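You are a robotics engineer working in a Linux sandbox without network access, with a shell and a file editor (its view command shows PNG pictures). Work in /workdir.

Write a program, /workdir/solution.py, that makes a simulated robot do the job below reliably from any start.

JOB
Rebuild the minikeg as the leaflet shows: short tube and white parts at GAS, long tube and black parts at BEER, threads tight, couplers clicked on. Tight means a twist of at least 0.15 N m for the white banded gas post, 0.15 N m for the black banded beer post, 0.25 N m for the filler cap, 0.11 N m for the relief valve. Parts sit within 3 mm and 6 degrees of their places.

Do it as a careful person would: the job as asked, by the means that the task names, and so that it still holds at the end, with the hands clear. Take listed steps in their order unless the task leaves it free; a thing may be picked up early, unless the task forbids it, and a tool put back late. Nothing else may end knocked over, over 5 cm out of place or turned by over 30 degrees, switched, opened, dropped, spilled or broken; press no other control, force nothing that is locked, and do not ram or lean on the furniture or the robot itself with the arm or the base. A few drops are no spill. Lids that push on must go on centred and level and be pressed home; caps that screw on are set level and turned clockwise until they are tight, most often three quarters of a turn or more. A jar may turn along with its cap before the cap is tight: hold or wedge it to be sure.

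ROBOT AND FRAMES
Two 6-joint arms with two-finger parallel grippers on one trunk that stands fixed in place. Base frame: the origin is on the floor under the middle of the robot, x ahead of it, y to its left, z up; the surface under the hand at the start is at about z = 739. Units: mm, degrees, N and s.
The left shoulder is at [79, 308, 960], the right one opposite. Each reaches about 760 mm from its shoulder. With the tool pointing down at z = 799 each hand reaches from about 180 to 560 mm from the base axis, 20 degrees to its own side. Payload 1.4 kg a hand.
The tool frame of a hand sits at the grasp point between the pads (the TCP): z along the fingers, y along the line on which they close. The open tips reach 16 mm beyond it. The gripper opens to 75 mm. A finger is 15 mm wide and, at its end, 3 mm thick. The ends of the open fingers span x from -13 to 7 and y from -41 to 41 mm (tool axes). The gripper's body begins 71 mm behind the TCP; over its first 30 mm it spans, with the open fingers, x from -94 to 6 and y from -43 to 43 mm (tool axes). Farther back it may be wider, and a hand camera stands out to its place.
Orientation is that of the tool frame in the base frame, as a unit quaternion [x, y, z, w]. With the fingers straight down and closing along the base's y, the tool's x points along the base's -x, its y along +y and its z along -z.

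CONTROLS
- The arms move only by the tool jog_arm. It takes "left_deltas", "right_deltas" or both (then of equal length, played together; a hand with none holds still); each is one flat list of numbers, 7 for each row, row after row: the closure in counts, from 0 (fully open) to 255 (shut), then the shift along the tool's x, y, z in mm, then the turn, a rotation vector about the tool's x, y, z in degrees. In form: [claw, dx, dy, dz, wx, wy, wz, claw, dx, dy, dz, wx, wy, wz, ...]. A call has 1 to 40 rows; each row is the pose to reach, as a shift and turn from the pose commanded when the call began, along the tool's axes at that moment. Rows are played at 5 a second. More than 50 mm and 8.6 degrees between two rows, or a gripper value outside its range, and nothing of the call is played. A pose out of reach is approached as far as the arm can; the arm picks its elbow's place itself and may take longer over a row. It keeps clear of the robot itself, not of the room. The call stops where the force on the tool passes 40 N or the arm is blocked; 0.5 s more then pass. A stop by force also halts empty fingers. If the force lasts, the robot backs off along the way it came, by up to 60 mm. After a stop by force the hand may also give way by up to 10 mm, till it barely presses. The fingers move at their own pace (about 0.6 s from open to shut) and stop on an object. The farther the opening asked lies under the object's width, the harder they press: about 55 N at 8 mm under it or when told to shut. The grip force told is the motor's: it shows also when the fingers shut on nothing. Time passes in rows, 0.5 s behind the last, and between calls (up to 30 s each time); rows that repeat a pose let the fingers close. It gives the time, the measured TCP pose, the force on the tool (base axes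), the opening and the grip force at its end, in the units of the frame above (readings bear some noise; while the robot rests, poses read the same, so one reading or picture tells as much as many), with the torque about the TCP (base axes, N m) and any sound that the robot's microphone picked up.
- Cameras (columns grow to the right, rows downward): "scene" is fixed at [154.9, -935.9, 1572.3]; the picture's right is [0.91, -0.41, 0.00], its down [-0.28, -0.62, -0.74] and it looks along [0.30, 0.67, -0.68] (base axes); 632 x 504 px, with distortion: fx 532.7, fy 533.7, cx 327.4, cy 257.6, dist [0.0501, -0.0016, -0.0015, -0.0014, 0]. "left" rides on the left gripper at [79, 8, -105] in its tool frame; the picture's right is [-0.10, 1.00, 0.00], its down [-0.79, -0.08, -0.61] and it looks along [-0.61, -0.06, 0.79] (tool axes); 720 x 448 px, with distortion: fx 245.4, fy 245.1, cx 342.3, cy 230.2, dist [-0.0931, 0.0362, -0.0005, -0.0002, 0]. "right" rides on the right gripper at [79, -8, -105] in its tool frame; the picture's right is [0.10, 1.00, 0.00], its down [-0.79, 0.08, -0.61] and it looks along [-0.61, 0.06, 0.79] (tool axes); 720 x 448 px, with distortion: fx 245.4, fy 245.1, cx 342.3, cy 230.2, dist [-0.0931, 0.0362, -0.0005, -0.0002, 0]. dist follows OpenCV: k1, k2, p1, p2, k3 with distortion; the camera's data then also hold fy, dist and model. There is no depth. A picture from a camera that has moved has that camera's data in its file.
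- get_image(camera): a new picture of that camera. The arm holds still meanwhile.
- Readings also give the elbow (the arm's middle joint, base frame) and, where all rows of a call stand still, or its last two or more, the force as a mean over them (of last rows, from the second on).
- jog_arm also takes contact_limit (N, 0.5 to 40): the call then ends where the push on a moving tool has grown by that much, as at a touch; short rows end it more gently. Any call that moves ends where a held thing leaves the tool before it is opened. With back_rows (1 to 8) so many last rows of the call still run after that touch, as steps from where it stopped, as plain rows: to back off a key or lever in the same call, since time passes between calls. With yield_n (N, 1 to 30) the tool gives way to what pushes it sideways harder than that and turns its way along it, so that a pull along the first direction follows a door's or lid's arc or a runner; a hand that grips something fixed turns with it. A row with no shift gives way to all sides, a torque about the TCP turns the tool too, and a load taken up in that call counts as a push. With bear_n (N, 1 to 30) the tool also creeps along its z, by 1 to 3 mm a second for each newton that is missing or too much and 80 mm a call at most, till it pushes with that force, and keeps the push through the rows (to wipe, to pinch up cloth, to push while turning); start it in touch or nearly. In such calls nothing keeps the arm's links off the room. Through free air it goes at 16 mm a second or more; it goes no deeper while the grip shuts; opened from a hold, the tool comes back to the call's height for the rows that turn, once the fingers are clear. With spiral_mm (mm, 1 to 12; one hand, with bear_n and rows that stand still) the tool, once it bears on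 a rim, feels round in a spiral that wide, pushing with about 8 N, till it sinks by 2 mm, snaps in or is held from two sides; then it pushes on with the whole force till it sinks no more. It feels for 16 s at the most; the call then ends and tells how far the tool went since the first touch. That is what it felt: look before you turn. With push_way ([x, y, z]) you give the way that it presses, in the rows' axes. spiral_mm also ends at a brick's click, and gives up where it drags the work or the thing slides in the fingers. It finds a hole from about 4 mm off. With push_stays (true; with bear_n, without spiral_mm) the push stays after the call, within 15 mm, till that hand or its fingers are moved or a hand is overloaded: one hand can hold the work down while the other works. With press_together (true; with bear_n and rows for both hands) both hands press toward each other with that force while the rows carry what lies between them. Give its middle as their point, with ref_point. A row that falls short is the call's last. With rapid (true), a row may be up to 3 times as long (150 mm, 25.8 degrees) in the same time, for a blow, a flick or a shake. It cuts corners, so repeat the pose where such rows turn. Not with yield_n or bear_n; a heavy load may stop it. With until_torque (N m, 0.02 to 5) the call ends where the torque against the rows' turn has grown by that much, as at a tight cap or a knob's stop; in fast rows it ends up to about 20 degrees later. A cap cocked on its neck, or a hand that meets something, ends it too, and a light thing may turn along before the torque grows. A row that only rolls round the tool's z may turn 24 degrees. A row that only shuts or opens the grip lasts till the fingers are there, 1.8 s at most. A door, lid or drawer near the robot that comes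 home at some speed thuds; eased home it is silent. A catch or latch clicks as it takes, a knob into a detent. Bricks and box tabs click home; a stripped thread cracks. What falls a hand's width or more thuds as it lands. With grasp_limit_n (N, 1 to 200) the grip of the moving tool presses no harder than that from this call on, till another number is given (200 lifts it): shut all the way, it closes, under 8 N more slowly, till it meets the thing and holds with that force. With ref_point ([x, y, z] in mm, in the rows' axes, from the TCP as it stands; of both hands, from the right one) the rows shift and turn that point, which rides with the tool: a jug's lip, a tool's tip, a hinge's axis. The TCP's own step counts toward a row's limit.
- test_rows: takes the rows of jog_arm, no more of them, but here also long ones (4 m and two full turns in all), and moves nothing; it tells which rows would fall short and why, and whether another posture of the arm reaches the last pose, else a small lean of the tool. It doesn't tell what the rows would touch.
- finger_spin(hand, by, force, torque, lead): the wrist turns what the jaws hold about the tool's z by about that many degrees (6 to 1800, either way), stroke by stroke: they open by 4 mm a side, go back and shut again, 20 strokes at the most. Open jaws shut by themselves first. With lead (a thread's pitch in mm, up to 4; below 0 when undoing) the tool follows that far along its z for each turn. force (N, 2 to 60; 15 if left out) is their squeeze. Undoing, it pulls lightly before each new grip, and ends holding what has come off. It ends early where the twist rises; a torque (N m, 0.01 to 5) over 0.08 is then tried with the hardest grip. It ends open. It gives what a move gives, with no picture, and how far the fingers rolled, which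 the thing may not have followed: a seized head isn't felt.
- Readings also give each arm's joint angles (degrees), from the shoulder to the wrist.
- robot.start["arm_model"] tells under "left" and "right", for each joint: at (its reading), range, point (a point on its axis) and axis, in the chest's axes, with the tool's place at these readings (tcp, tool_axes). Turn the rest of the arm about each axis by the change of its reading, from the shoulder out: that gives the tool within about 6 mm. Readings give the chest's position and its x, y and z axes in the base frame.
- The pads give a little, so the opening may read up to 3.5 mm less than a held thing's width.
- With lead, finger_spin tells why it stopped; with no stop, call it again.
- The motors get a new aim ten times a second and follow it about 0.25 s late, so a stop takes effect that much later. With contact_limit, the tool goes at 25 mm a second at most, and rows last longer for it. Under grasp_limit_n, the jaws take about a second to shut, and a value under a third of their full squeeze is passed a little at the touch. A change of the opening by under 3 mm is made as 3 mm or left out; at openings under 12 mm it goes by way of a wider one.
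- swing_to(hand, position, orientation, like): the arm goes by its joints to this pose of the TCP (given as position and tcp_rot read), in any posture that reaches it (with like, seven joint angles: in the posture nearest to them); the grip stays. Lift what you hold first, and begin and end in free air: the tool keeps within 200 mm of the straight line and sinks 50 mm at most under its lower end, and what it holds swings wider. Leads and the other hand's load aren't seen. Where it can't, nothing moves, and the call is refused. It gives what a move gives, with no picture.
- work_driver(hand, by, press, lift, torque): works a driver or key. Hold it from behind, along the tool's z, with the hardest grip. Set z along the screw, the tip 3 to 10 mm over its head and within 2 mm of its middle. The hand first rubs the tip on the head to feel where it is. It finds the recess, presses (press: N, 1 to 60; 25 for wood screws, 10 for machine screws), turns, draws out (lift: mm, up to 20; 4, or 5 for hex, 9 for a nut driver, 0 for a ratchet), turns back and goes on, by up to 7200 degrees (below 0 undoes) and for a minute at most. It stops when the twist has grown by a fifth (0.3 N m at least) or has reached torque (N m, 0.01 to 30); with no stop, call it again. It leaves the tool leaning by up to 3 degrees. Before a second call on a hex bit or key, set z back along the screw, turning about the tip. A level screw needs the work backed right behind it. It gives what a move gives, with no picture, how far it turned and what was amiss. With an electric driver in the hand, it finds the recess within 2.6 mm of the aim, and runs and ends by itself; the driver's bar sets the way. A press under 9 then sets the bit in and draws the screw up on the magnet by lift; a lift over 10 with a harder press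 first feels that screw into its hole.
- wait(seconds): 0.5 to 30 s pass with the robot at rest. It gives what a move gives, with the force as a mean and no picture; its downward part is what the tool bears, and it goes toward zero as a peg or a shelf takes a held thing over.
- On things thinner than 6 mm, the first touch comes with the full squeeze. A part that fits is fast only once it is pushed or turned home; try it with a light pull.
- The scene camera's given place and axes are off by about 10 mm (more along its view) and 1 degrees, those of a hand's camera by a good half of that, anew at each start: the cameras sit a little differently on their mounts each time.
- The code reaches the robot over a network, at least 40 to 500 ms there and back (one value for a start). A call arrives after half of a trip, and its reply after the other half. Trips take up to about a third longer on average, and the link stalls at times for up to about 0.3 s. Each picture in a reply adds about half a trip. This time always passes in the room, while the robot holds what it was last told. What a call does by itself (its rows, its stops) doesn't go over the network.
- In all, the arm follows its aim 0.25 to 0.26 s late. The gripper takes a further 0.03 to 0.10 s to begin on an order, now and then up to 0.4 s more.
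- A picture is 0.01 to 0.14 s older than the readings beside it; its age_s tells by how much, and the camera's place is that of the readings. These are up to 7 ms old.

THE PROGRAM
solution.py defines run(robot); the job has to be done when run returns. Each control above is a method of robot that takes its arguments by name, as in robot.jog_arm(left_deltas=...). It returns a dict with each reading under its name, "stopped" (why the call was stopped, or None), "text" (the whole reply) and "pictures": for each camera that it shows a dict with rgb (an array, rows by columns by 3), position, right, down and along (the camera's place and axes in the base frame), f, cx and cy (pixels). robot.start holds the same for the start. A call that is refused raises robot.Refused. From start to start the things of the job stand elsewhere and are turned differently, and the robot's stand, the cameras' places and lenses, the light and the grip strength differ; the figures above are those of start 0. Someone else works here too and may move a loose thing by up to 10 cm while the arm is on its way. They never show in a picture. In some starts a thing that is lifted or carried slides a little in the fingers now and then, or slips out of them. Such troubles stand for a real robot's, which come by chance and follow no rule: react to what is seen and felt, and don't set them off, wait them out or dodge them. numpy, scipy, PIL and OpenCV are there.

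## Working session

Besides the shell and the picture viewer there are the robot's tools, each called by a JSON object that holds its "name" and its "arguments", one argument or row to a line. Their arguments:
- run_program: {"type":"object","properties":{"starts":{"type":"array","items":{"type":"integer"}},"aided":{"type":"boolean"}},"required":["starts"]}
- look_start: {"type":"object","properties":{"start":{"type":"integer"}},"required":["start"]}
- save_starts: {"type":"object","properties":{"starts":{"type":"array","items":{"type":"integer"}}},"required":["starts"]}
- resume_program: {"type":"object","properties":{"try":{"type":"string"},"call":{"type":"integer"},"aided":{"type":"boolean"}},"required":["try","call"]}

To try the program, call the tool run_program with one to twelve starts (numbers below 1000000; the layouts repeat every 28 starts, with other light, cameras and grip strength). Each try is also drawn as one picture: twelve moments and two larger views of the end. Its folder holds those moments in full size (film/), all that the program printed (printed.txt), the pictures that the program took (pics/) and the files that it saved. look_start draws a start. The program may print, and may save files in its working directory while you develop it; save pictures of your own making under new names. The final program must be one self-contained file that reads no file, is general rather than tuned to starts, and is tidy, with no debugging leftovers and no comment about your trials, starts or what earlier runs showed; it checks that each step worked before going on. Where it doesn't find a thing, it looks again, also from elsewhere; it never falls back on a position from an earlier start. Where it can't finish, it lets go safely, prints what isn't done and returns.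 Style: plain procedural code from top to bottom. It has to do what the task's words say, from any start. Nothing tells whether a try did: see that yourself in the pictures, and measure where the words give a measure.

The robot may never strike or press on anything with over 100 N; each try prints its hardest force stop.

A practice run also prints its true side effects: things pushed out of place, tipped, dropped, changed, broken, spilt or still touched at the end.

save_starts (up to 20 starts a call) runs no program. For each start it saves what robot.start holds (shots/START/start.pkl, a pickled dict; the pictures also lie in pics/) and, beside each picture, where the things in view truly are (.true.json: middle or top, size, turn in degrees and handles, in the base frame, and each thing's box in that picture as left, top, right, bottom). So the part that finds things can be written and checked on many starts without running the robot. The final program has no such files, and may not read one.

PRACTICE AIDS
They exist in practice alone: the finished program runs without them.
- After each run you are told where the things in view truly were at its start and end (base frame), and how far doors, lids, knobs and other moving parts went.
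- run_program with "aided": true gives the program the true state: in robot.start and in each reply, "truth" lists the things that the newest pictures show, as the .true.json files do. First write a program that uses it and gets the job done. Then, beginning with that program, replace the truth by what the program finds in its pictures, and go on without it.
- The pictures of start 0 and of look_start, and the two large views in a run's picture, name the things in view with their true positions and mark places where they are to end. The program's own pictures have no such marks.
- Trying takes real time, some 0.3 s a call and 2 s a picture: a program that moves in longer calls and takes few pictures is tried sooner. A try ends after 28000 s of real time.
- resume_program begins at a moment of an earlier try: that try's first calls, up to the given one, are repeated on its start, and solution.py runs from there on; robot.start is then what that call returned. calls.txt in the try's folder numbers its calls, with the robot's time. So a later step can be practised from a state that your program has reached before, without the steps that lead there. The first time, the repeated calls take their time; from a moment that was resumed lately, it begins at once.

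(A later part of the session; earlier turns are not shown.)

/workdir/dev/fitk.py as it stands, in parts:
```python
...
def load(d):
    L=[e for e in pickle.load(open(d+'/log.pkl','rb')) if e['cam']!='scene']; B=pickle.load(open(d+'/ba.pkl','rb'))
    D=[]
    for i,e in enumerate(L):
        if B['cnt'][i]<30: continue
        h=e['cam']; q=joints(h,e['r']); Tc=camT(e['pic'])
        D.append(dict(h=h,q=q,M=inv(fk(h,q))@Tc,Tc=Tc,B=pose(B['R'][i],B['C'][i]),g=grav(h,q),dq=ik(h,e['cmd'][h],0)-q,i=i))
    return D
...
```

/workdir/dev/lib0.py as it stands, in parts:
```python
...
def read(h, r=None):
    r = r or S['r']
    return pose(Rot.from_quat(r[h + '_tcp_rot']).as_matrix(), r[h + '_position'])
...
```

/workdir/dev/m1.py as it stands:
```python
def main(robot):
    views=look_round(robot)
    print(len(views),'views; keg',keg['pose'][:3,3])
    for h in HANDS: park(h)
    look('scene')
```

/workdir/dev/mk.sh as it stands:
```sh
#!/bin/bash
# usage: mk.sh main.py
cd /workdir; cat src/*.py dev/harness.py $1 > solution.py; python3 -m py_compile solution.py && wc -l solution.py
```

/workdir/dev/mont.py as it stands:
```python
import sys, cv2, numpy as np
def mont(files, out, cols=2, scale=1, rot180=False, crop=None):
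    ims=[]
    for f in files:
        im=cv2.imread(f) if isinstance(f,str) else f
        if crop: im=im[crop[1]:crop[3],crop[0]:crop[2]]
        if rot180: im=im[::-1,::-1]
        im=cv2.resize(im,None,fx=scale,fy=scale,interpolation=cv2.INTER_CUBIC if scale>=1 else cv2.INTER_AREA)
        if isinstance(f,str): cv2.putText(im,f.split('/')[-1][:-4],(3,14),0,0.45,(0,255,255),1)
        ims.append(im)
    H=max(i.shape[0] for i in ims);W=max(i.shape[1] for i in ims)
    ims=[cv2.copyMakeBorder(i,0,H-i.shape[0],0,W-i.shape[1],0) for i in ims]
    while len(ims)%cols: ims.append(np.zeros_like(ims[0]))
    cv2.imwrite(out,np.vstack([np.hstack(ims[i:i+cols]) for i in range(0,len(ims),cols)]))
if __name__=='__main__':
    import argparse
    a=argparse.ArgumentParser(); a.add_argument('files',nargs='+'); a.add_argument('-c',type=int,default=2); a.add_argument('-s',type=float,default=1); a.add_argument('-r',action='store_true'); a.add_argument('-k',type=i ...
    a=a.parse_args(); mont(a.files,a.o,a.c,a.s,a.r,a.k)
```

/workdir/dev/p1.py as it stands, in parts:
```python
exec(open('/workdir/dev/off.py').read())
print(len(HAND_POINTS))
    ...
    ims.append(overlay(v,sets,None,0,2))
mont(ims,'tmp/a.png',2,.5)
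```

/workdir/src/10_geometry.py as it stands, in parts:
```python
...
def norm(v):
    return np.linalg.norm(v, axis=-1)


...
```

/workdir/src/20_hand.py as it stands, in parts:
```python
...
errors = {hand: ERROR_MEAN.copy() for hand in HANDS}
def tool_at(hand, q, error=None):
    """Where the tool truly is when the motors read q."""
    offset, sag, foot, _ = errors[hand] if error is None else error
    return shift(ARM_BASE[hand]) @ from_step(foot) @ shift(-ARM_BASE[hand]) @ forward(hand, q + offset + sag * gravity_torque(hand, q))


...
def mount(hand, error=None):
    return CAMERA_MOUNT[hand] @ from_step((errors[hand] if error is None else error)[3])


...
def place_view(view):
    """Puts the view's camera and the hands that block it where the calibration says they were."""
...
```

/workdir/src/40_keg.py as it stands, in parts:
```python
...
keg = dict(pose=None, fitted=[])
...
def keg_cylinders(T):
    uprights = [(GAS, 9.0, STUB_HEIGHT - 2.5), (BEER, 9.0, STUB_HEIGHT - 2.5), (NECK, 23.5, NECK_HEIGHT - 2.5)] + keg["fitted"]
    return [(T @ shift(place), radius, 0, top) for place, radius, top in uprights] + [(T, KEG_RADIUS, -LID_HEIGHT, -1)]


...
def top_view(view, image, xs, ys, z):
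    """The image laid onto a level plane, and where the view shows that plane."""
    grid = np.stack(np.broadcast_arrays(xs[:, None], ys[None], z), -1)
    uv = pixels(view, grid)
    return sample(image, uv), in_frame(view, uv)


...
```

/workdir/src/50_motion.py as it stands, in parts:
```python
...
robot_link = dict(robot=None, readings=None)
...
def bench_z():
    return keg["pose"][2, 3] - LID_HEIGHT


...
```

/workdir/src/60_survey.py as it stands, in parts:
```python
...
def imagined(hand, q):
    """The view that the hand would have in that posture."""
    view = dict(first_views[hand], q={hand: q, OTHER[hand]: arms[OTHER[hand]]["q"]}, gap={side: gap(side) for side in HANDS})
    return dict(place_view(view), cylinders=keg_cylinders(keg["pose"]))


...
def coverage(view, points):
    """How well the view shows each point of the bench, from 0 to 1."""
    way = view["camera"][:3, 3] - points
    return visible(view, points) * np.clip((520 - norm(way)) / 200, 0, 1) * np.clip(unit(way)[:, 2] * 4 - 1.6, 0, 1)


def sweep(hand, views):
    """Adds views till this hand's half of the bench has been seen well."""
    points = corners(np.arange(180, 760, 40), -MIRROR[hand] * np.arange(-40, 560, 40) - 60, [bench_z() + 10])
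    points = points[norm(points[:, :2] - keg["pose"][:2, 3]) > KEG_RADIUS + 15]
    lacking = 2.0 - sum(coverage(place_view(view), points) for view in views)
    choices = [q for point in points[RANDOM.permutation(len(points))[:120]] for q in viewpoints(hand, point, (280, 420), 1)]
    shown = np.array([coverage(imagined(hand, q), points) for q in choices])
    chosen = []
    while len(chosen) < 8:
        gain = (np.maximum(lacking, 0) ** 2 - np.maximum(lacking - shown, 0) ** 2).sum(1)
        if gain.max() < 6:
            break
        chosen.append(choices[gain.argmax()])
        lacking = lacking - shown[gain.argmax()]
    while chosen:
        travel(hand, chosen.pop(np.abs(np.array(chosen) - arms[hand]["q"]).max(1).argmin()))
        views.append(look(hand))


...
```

View /workdir/runs/011_start0/film.png

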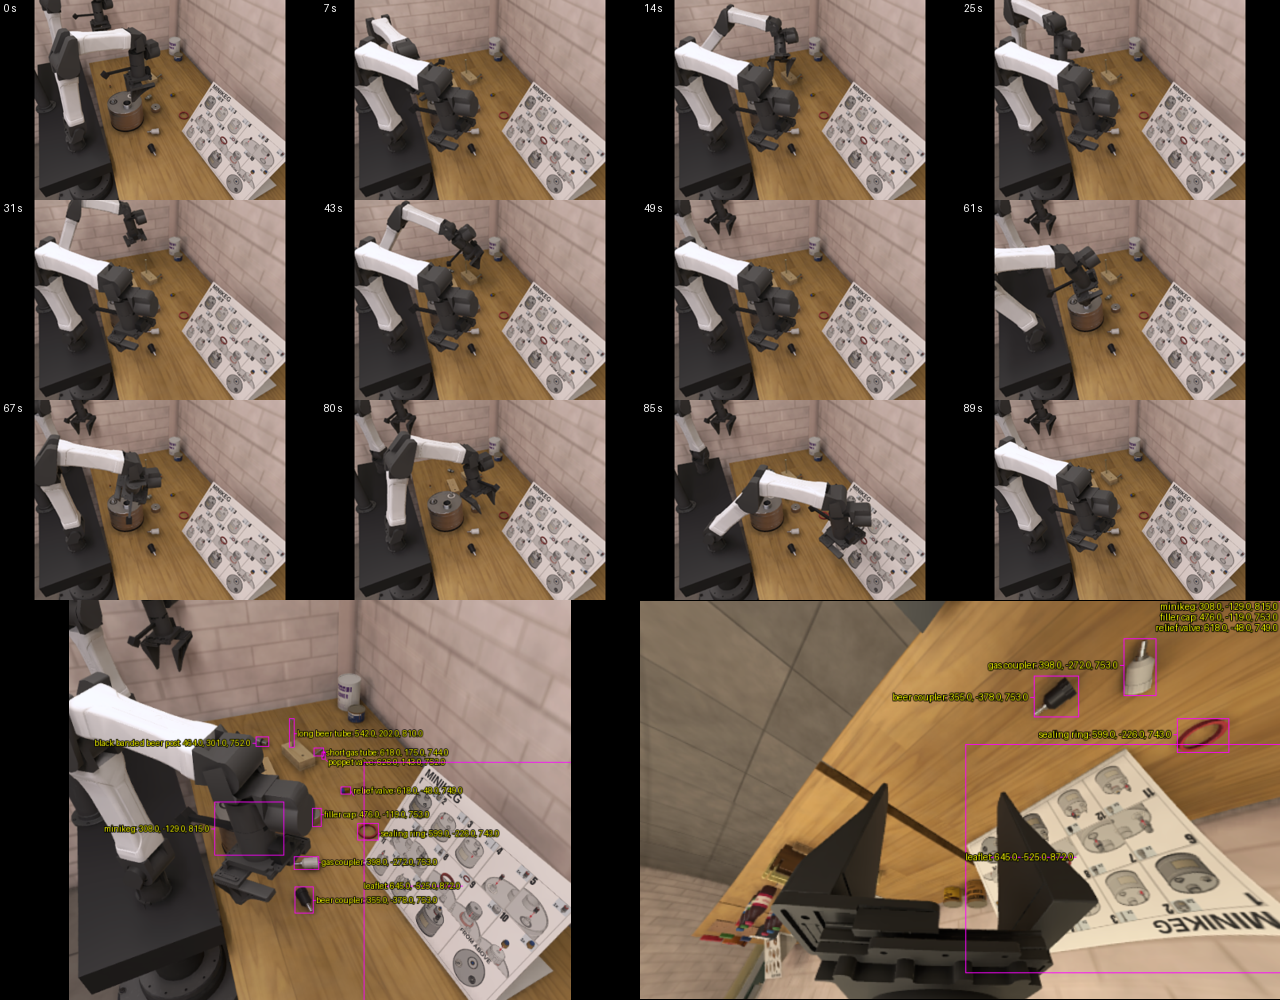

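```bash
cd /workdir && wc -l src/* dev/harness.py; head -c 900 runs/011_start0/calls.txt; ls runs/011_start0/pics | head -12; df -h . | tail -1; du -sh runs/011_start0
cat >> dev/off.py <<'E'
def load_run(d, ck='end'):
    d=d if os.path.isdir(d) else '/workdir/runs/'+d
    L=pickle.load(open(d+'/log.pkl','rb'))
    n,st=pickle.load(open(d+'/ck_%s.pkl'%ck,'rb'))
    for k,v in st.items():
        if k in globals():
            g=globals()[k]; g.clear(); (g.update if isinstance(g,dict) else g.extend)(v)
    robot_link['readings']=[c['r'] for c in L['calls'] if c['n']<=n and 'clock' in c['r']][-1]
    L['dir']=d
    return L
def get_view(L,v,replace=True):
    if isinstance(v,int): v=[x for x in L['views'] if x['n']==v][0]
    f=glob.glob(L['dir']+'/pics/*%03d_%s.png'%(v['n'],v['name']))[0]
    v=dict(v,rgb=cv2.imread(f)[...,::-1].astype(np.float32))
    if not replace: errors.update(v['errors']); keg.update(v['keg'])
    place_view(v)
    if keg['pose'] is not None: v['cylinders']=keg_cylinders(keg['pose'])
    return v
E
```

```text
  151 src/10_geometry.py
   96 src/20_hand.py
  142 src/30_edges.py
  125 src/40_keg.py
  266 src/50_motion.py
  110 src/60_survey.py
   46 dev/harness.py
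  936 total
1 0.1 s get_image
2 0.5 s get_image
3 0.8 s get_image
4 3.5 s jog_arm
5 7.4 s jog_arm
6 7.6 s get_image
7 10.9 s jog_arm
8 11.1 s get_image
9 13.6 s jog_arm
10 13.9 s get_image
11 17.1 s jog_arm
12 17.3 s get_image
13 19.6 s jog_arm
14 19.8 s get_image
15 22.0 s jog_arm
16 22.3 s get_image
17 25.2 s jog_arm
18 25.4 s get_image
19 29.1 s jog_arm
20 29.3 s get_image
21 31.2 s jog_arm
22 31.4 s get_image
23 32.9 s jog_arm
24 33.1 s get_image
25 35.0 s jog_arm
26 35.2 s get_image
27 37.5 s jog_arm
28 37.7 s get_image
29 41.2 s jog_arm
30 41.4 s get_image
31 42.9 s jog_arm
32 43.1 s get_image
33 44.8 s jog_arm
34 45.0 s get_image
35 48.5 s jog_arm
36 51.8 s jog_arm
37 52.0 s get_image
38 54.7 s jog_arm
39 55.0 s get_image
40 58.6 s jog_arm
41 58.9 s get_image
42 61.1 s jog_arm
43 61.3 s get_image
44 64.6 s jog_arm
45 64.8 s get_image
46 67.5 s jog_arm
47 67.7 s get_image
48 69.9 s jog_arm
49 000_left.json
000_left.png
000_right.json
000_right.png
000_scene.json
000_scene.png
001_left.json
001_left.png
002_right.json
002_right.png
003_scene.json
003_scene.png
/dev/vda        252G  1.8G   80G   3% /
20M	runs/011_start0
```

```bash
cd /workdir && cat > dev/s1.py <<'E'
exec(open('/workdir/dev/off.py').read())
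L=load_run(sys.argv[1])
V=[get_view(L,v) for v in L['views'][3:-1]]
xs,ys=np.arange(820,100,-2.),np.arange(520,-700,-2.)
ims=[]
for v in V:
    im,sh=top_view(v,v['rgb'],xs,ys,bench_z())
    g=np.stack(np.broadcast_arrays(xs[:,None],ys[None],bench_z()),-1).reshape(-1,3)
    c=coverage(v,g).reshape(sh.shape)
    im=(im*(c>0)[...,None])[...,::-1].astype(np.uint8).copy()
    cv2.putText(im,str(v['n']),(5,30),0,1,(0,255,255),2); ims.append(im)
mont(ims,'tmp/a.png',4,0.65)
print(errors)
E
OMP_NUM_THREADS=1 python3 dev/s1.py 011_start0
```

```text
Traceback (most recent call last):
  File "/workdir/dev/s1.py", line 3, in <module>
    V=[get_view(L,v) for v in L['views'][3:-1]]
       ~~~~~~~~^^^^^
  File "<string>", line 34, in get_view
IndexError: list index out of range
```

View /workdir/tmp/a.png

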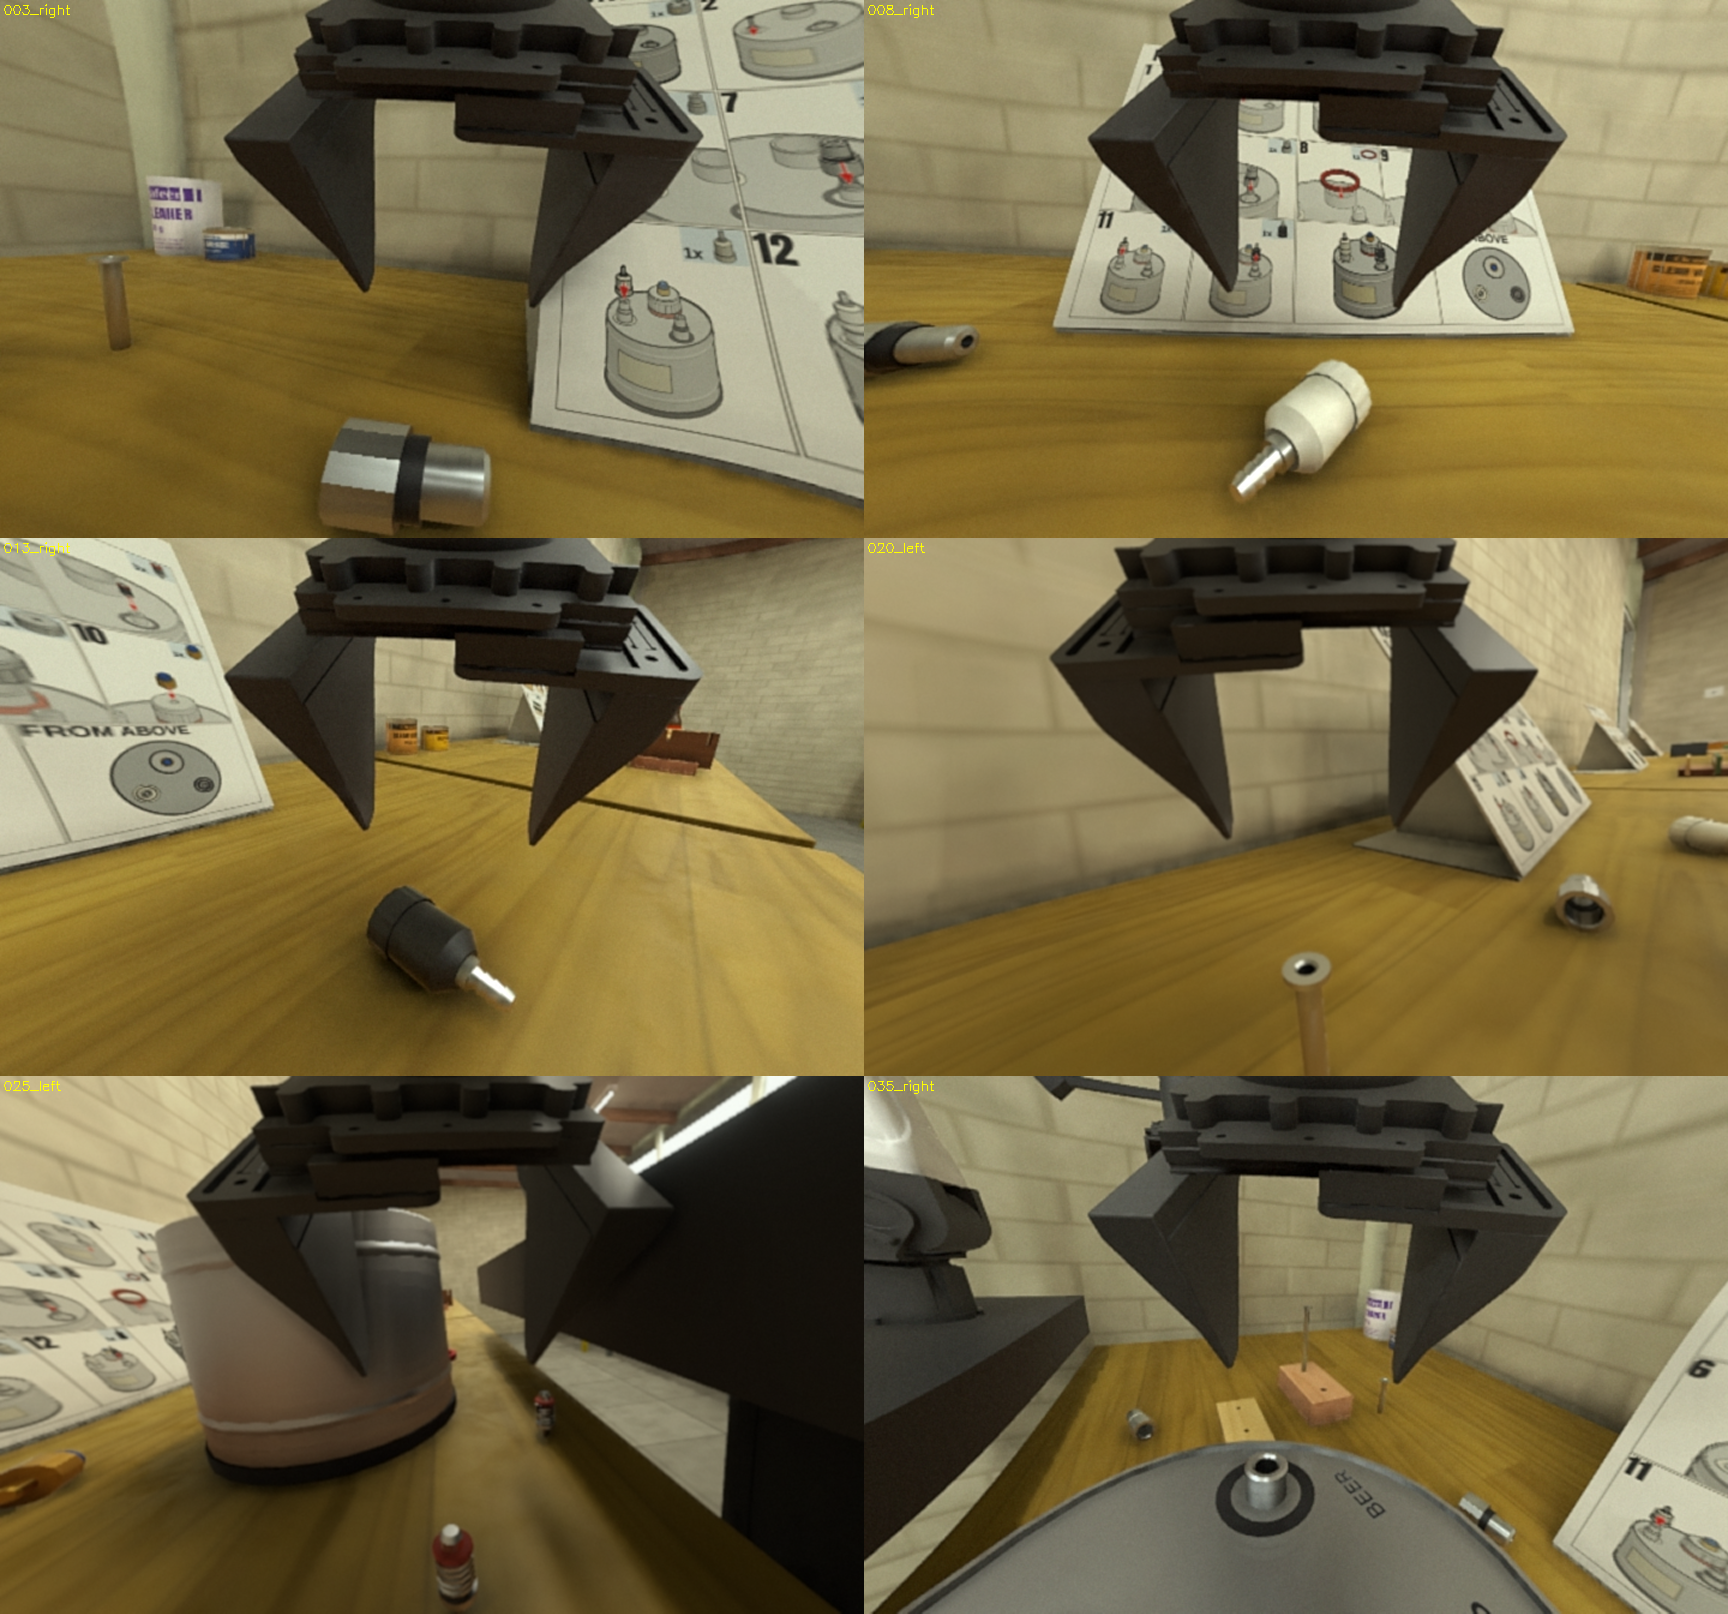

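```bash
cd /workdir && ls runs/011_start0/pics/*.png | xargs -n1 basename | tr '\n' ' '; ls runs/011_start0; grep get_image runs/011_start0/calls.txt | cut -d' ' -f1 | tr '\n' ' '
```

```text
000_left.png 000_right.png 000_scene.png 001_left.png 002_right.png 003_scene.png 007_left.png 009_left.png 012_left.png 014_left.png 017_left.png 019_left.png 022_left.png 024_left.png 027_left.png 029_left.png 031_left.png 034_left.png 036_left.png 039_left.png 041_left.png 045_right.png 048_right.png 050_right.png 053_right.png 055_right.png 058_right.png 060_right.png 063_right.png 065_right.png 067_right.png 070_right.png 072_right.png 075_right.png 077_scene.png calls.txt
ck_end.pkl
film
film.png
log.pkl
notes.txt
pics
printed.txt
solution.py
1 2 3 6 8 10 12 14 16 18 20 22 24 26 28 30 32 34 37 39 41 43 45 47 49 51 53 55 57 59 61 63 
```

```bash
cd /workdir && python3 - <<'E'
p='dev/off.py'; s=open(p).read()
s=s.replace("    L['dir']=d\n","    L['dir']=d\n    fs=sorted(glob.glob(d+'/pics/*.png'),key=lambda f:int(os.path.basename(f).split('_')[0]))\n    for v,f in zip(L['views'][::-1],fs[::-1]): v['file']=f; assert v['name'] in f\n")
s=s.replace("    f=glob.glob(L['dir']+'/pics/*%03d_%s.png'%(v['n'],v['name']))[0]\n","    f=v['file']\n")
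open(p,'w').write(s)
E
OMP_NUM_THREADS=1 python3 dev/s1.py 011_start0
```

```text
{'left': array([[ 0.53,  1.21, -0.81,  2.15,  1.08, -1.31],
       [ 0.  ,  0.03,  0.08,  0.32,  0.41,  0.  ],
       [ 1.23,  2.32, -0.66, -0.3 , -1.23,  0.  ],
       [ 4.59,  2.09, -9.81,  0.26,  0.43,  0.49]]), 'right': array([[ 0.94, -0.02, -0.95,  0.96,  2.18,  2.74],
       [ 0.  ,  0.04,  0.09,  0.33,  0.44,  0.  ],
       [-1.23, -2.32,  0.66,  0.06, -0.5 ,  0.  ],
       [-0.85, -1.8 , -3.32,  0.54,  0.02,  0.25]])}
```

View /workdir/tmp/a.png

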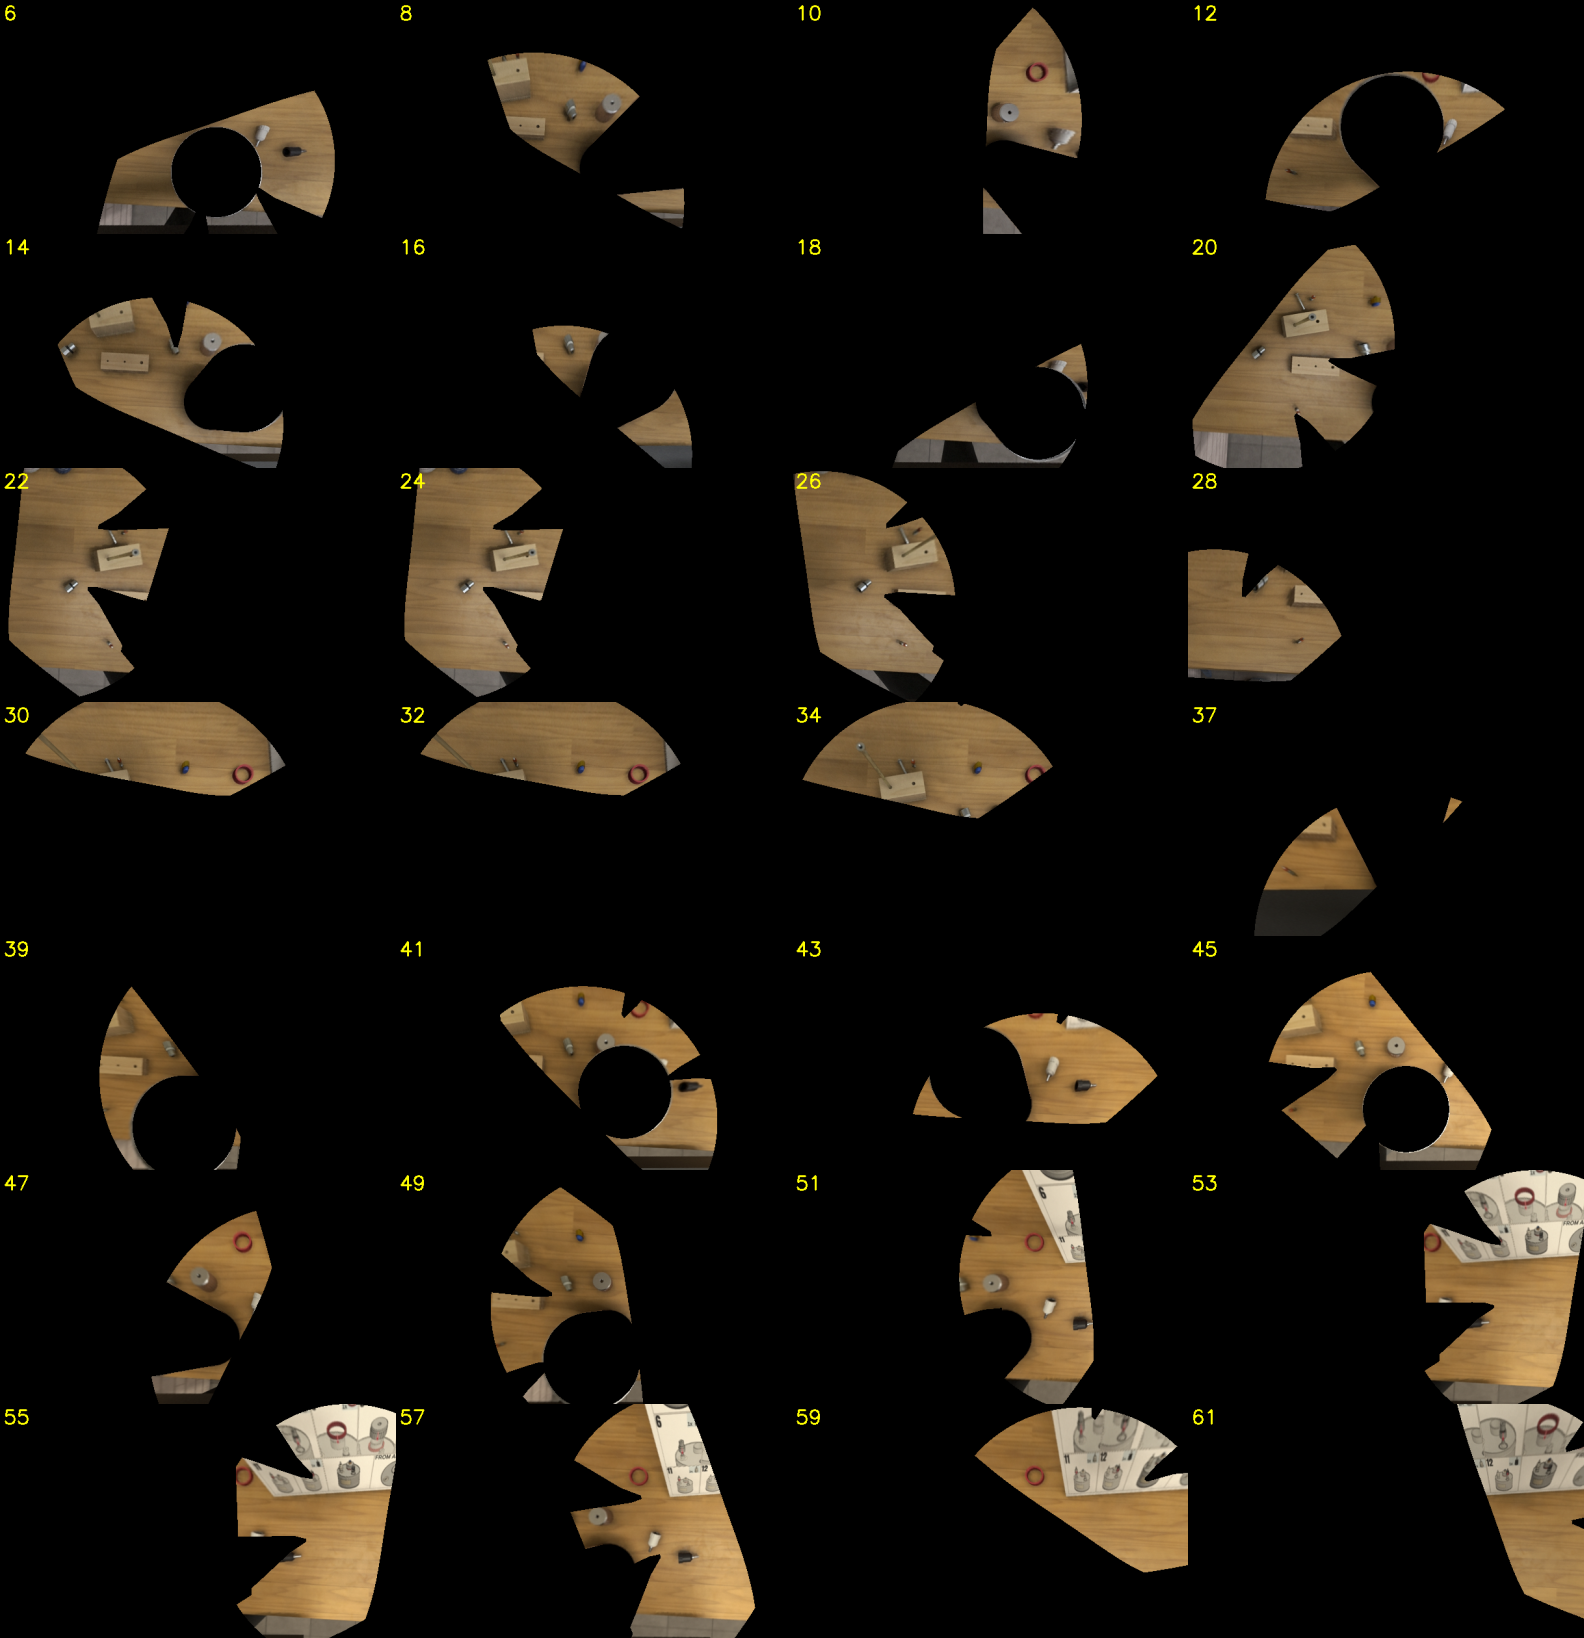

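```bash
cd /workdir && python3 - <<'E'
p='src/60_survey.py'; s=open(p).read()
s=s.replace("""    shown = np.array([coverage(imagined(hand, q), points) for q in choices])
""","""    shown = np.array([coverage(imagined(hand, q), points) for q in choices])
    eyes = np.array([(tool_at(hand, q) @ mount(hand))[:3, 3] for q in choices])
""")
s=s.replace("""        lacking = lacking - shown[gain.argmax()]
""","""        lacking = lacking - shown[gain.argmax()]
        shown *= np.minimum(norm(eyes - eyes[gain.argmax()]) / 100, 1)[:, None]
""")
open(p,'w').write(s)
E
dev/mk.sh dev/m1.py
```

```text
943 solution.py
```

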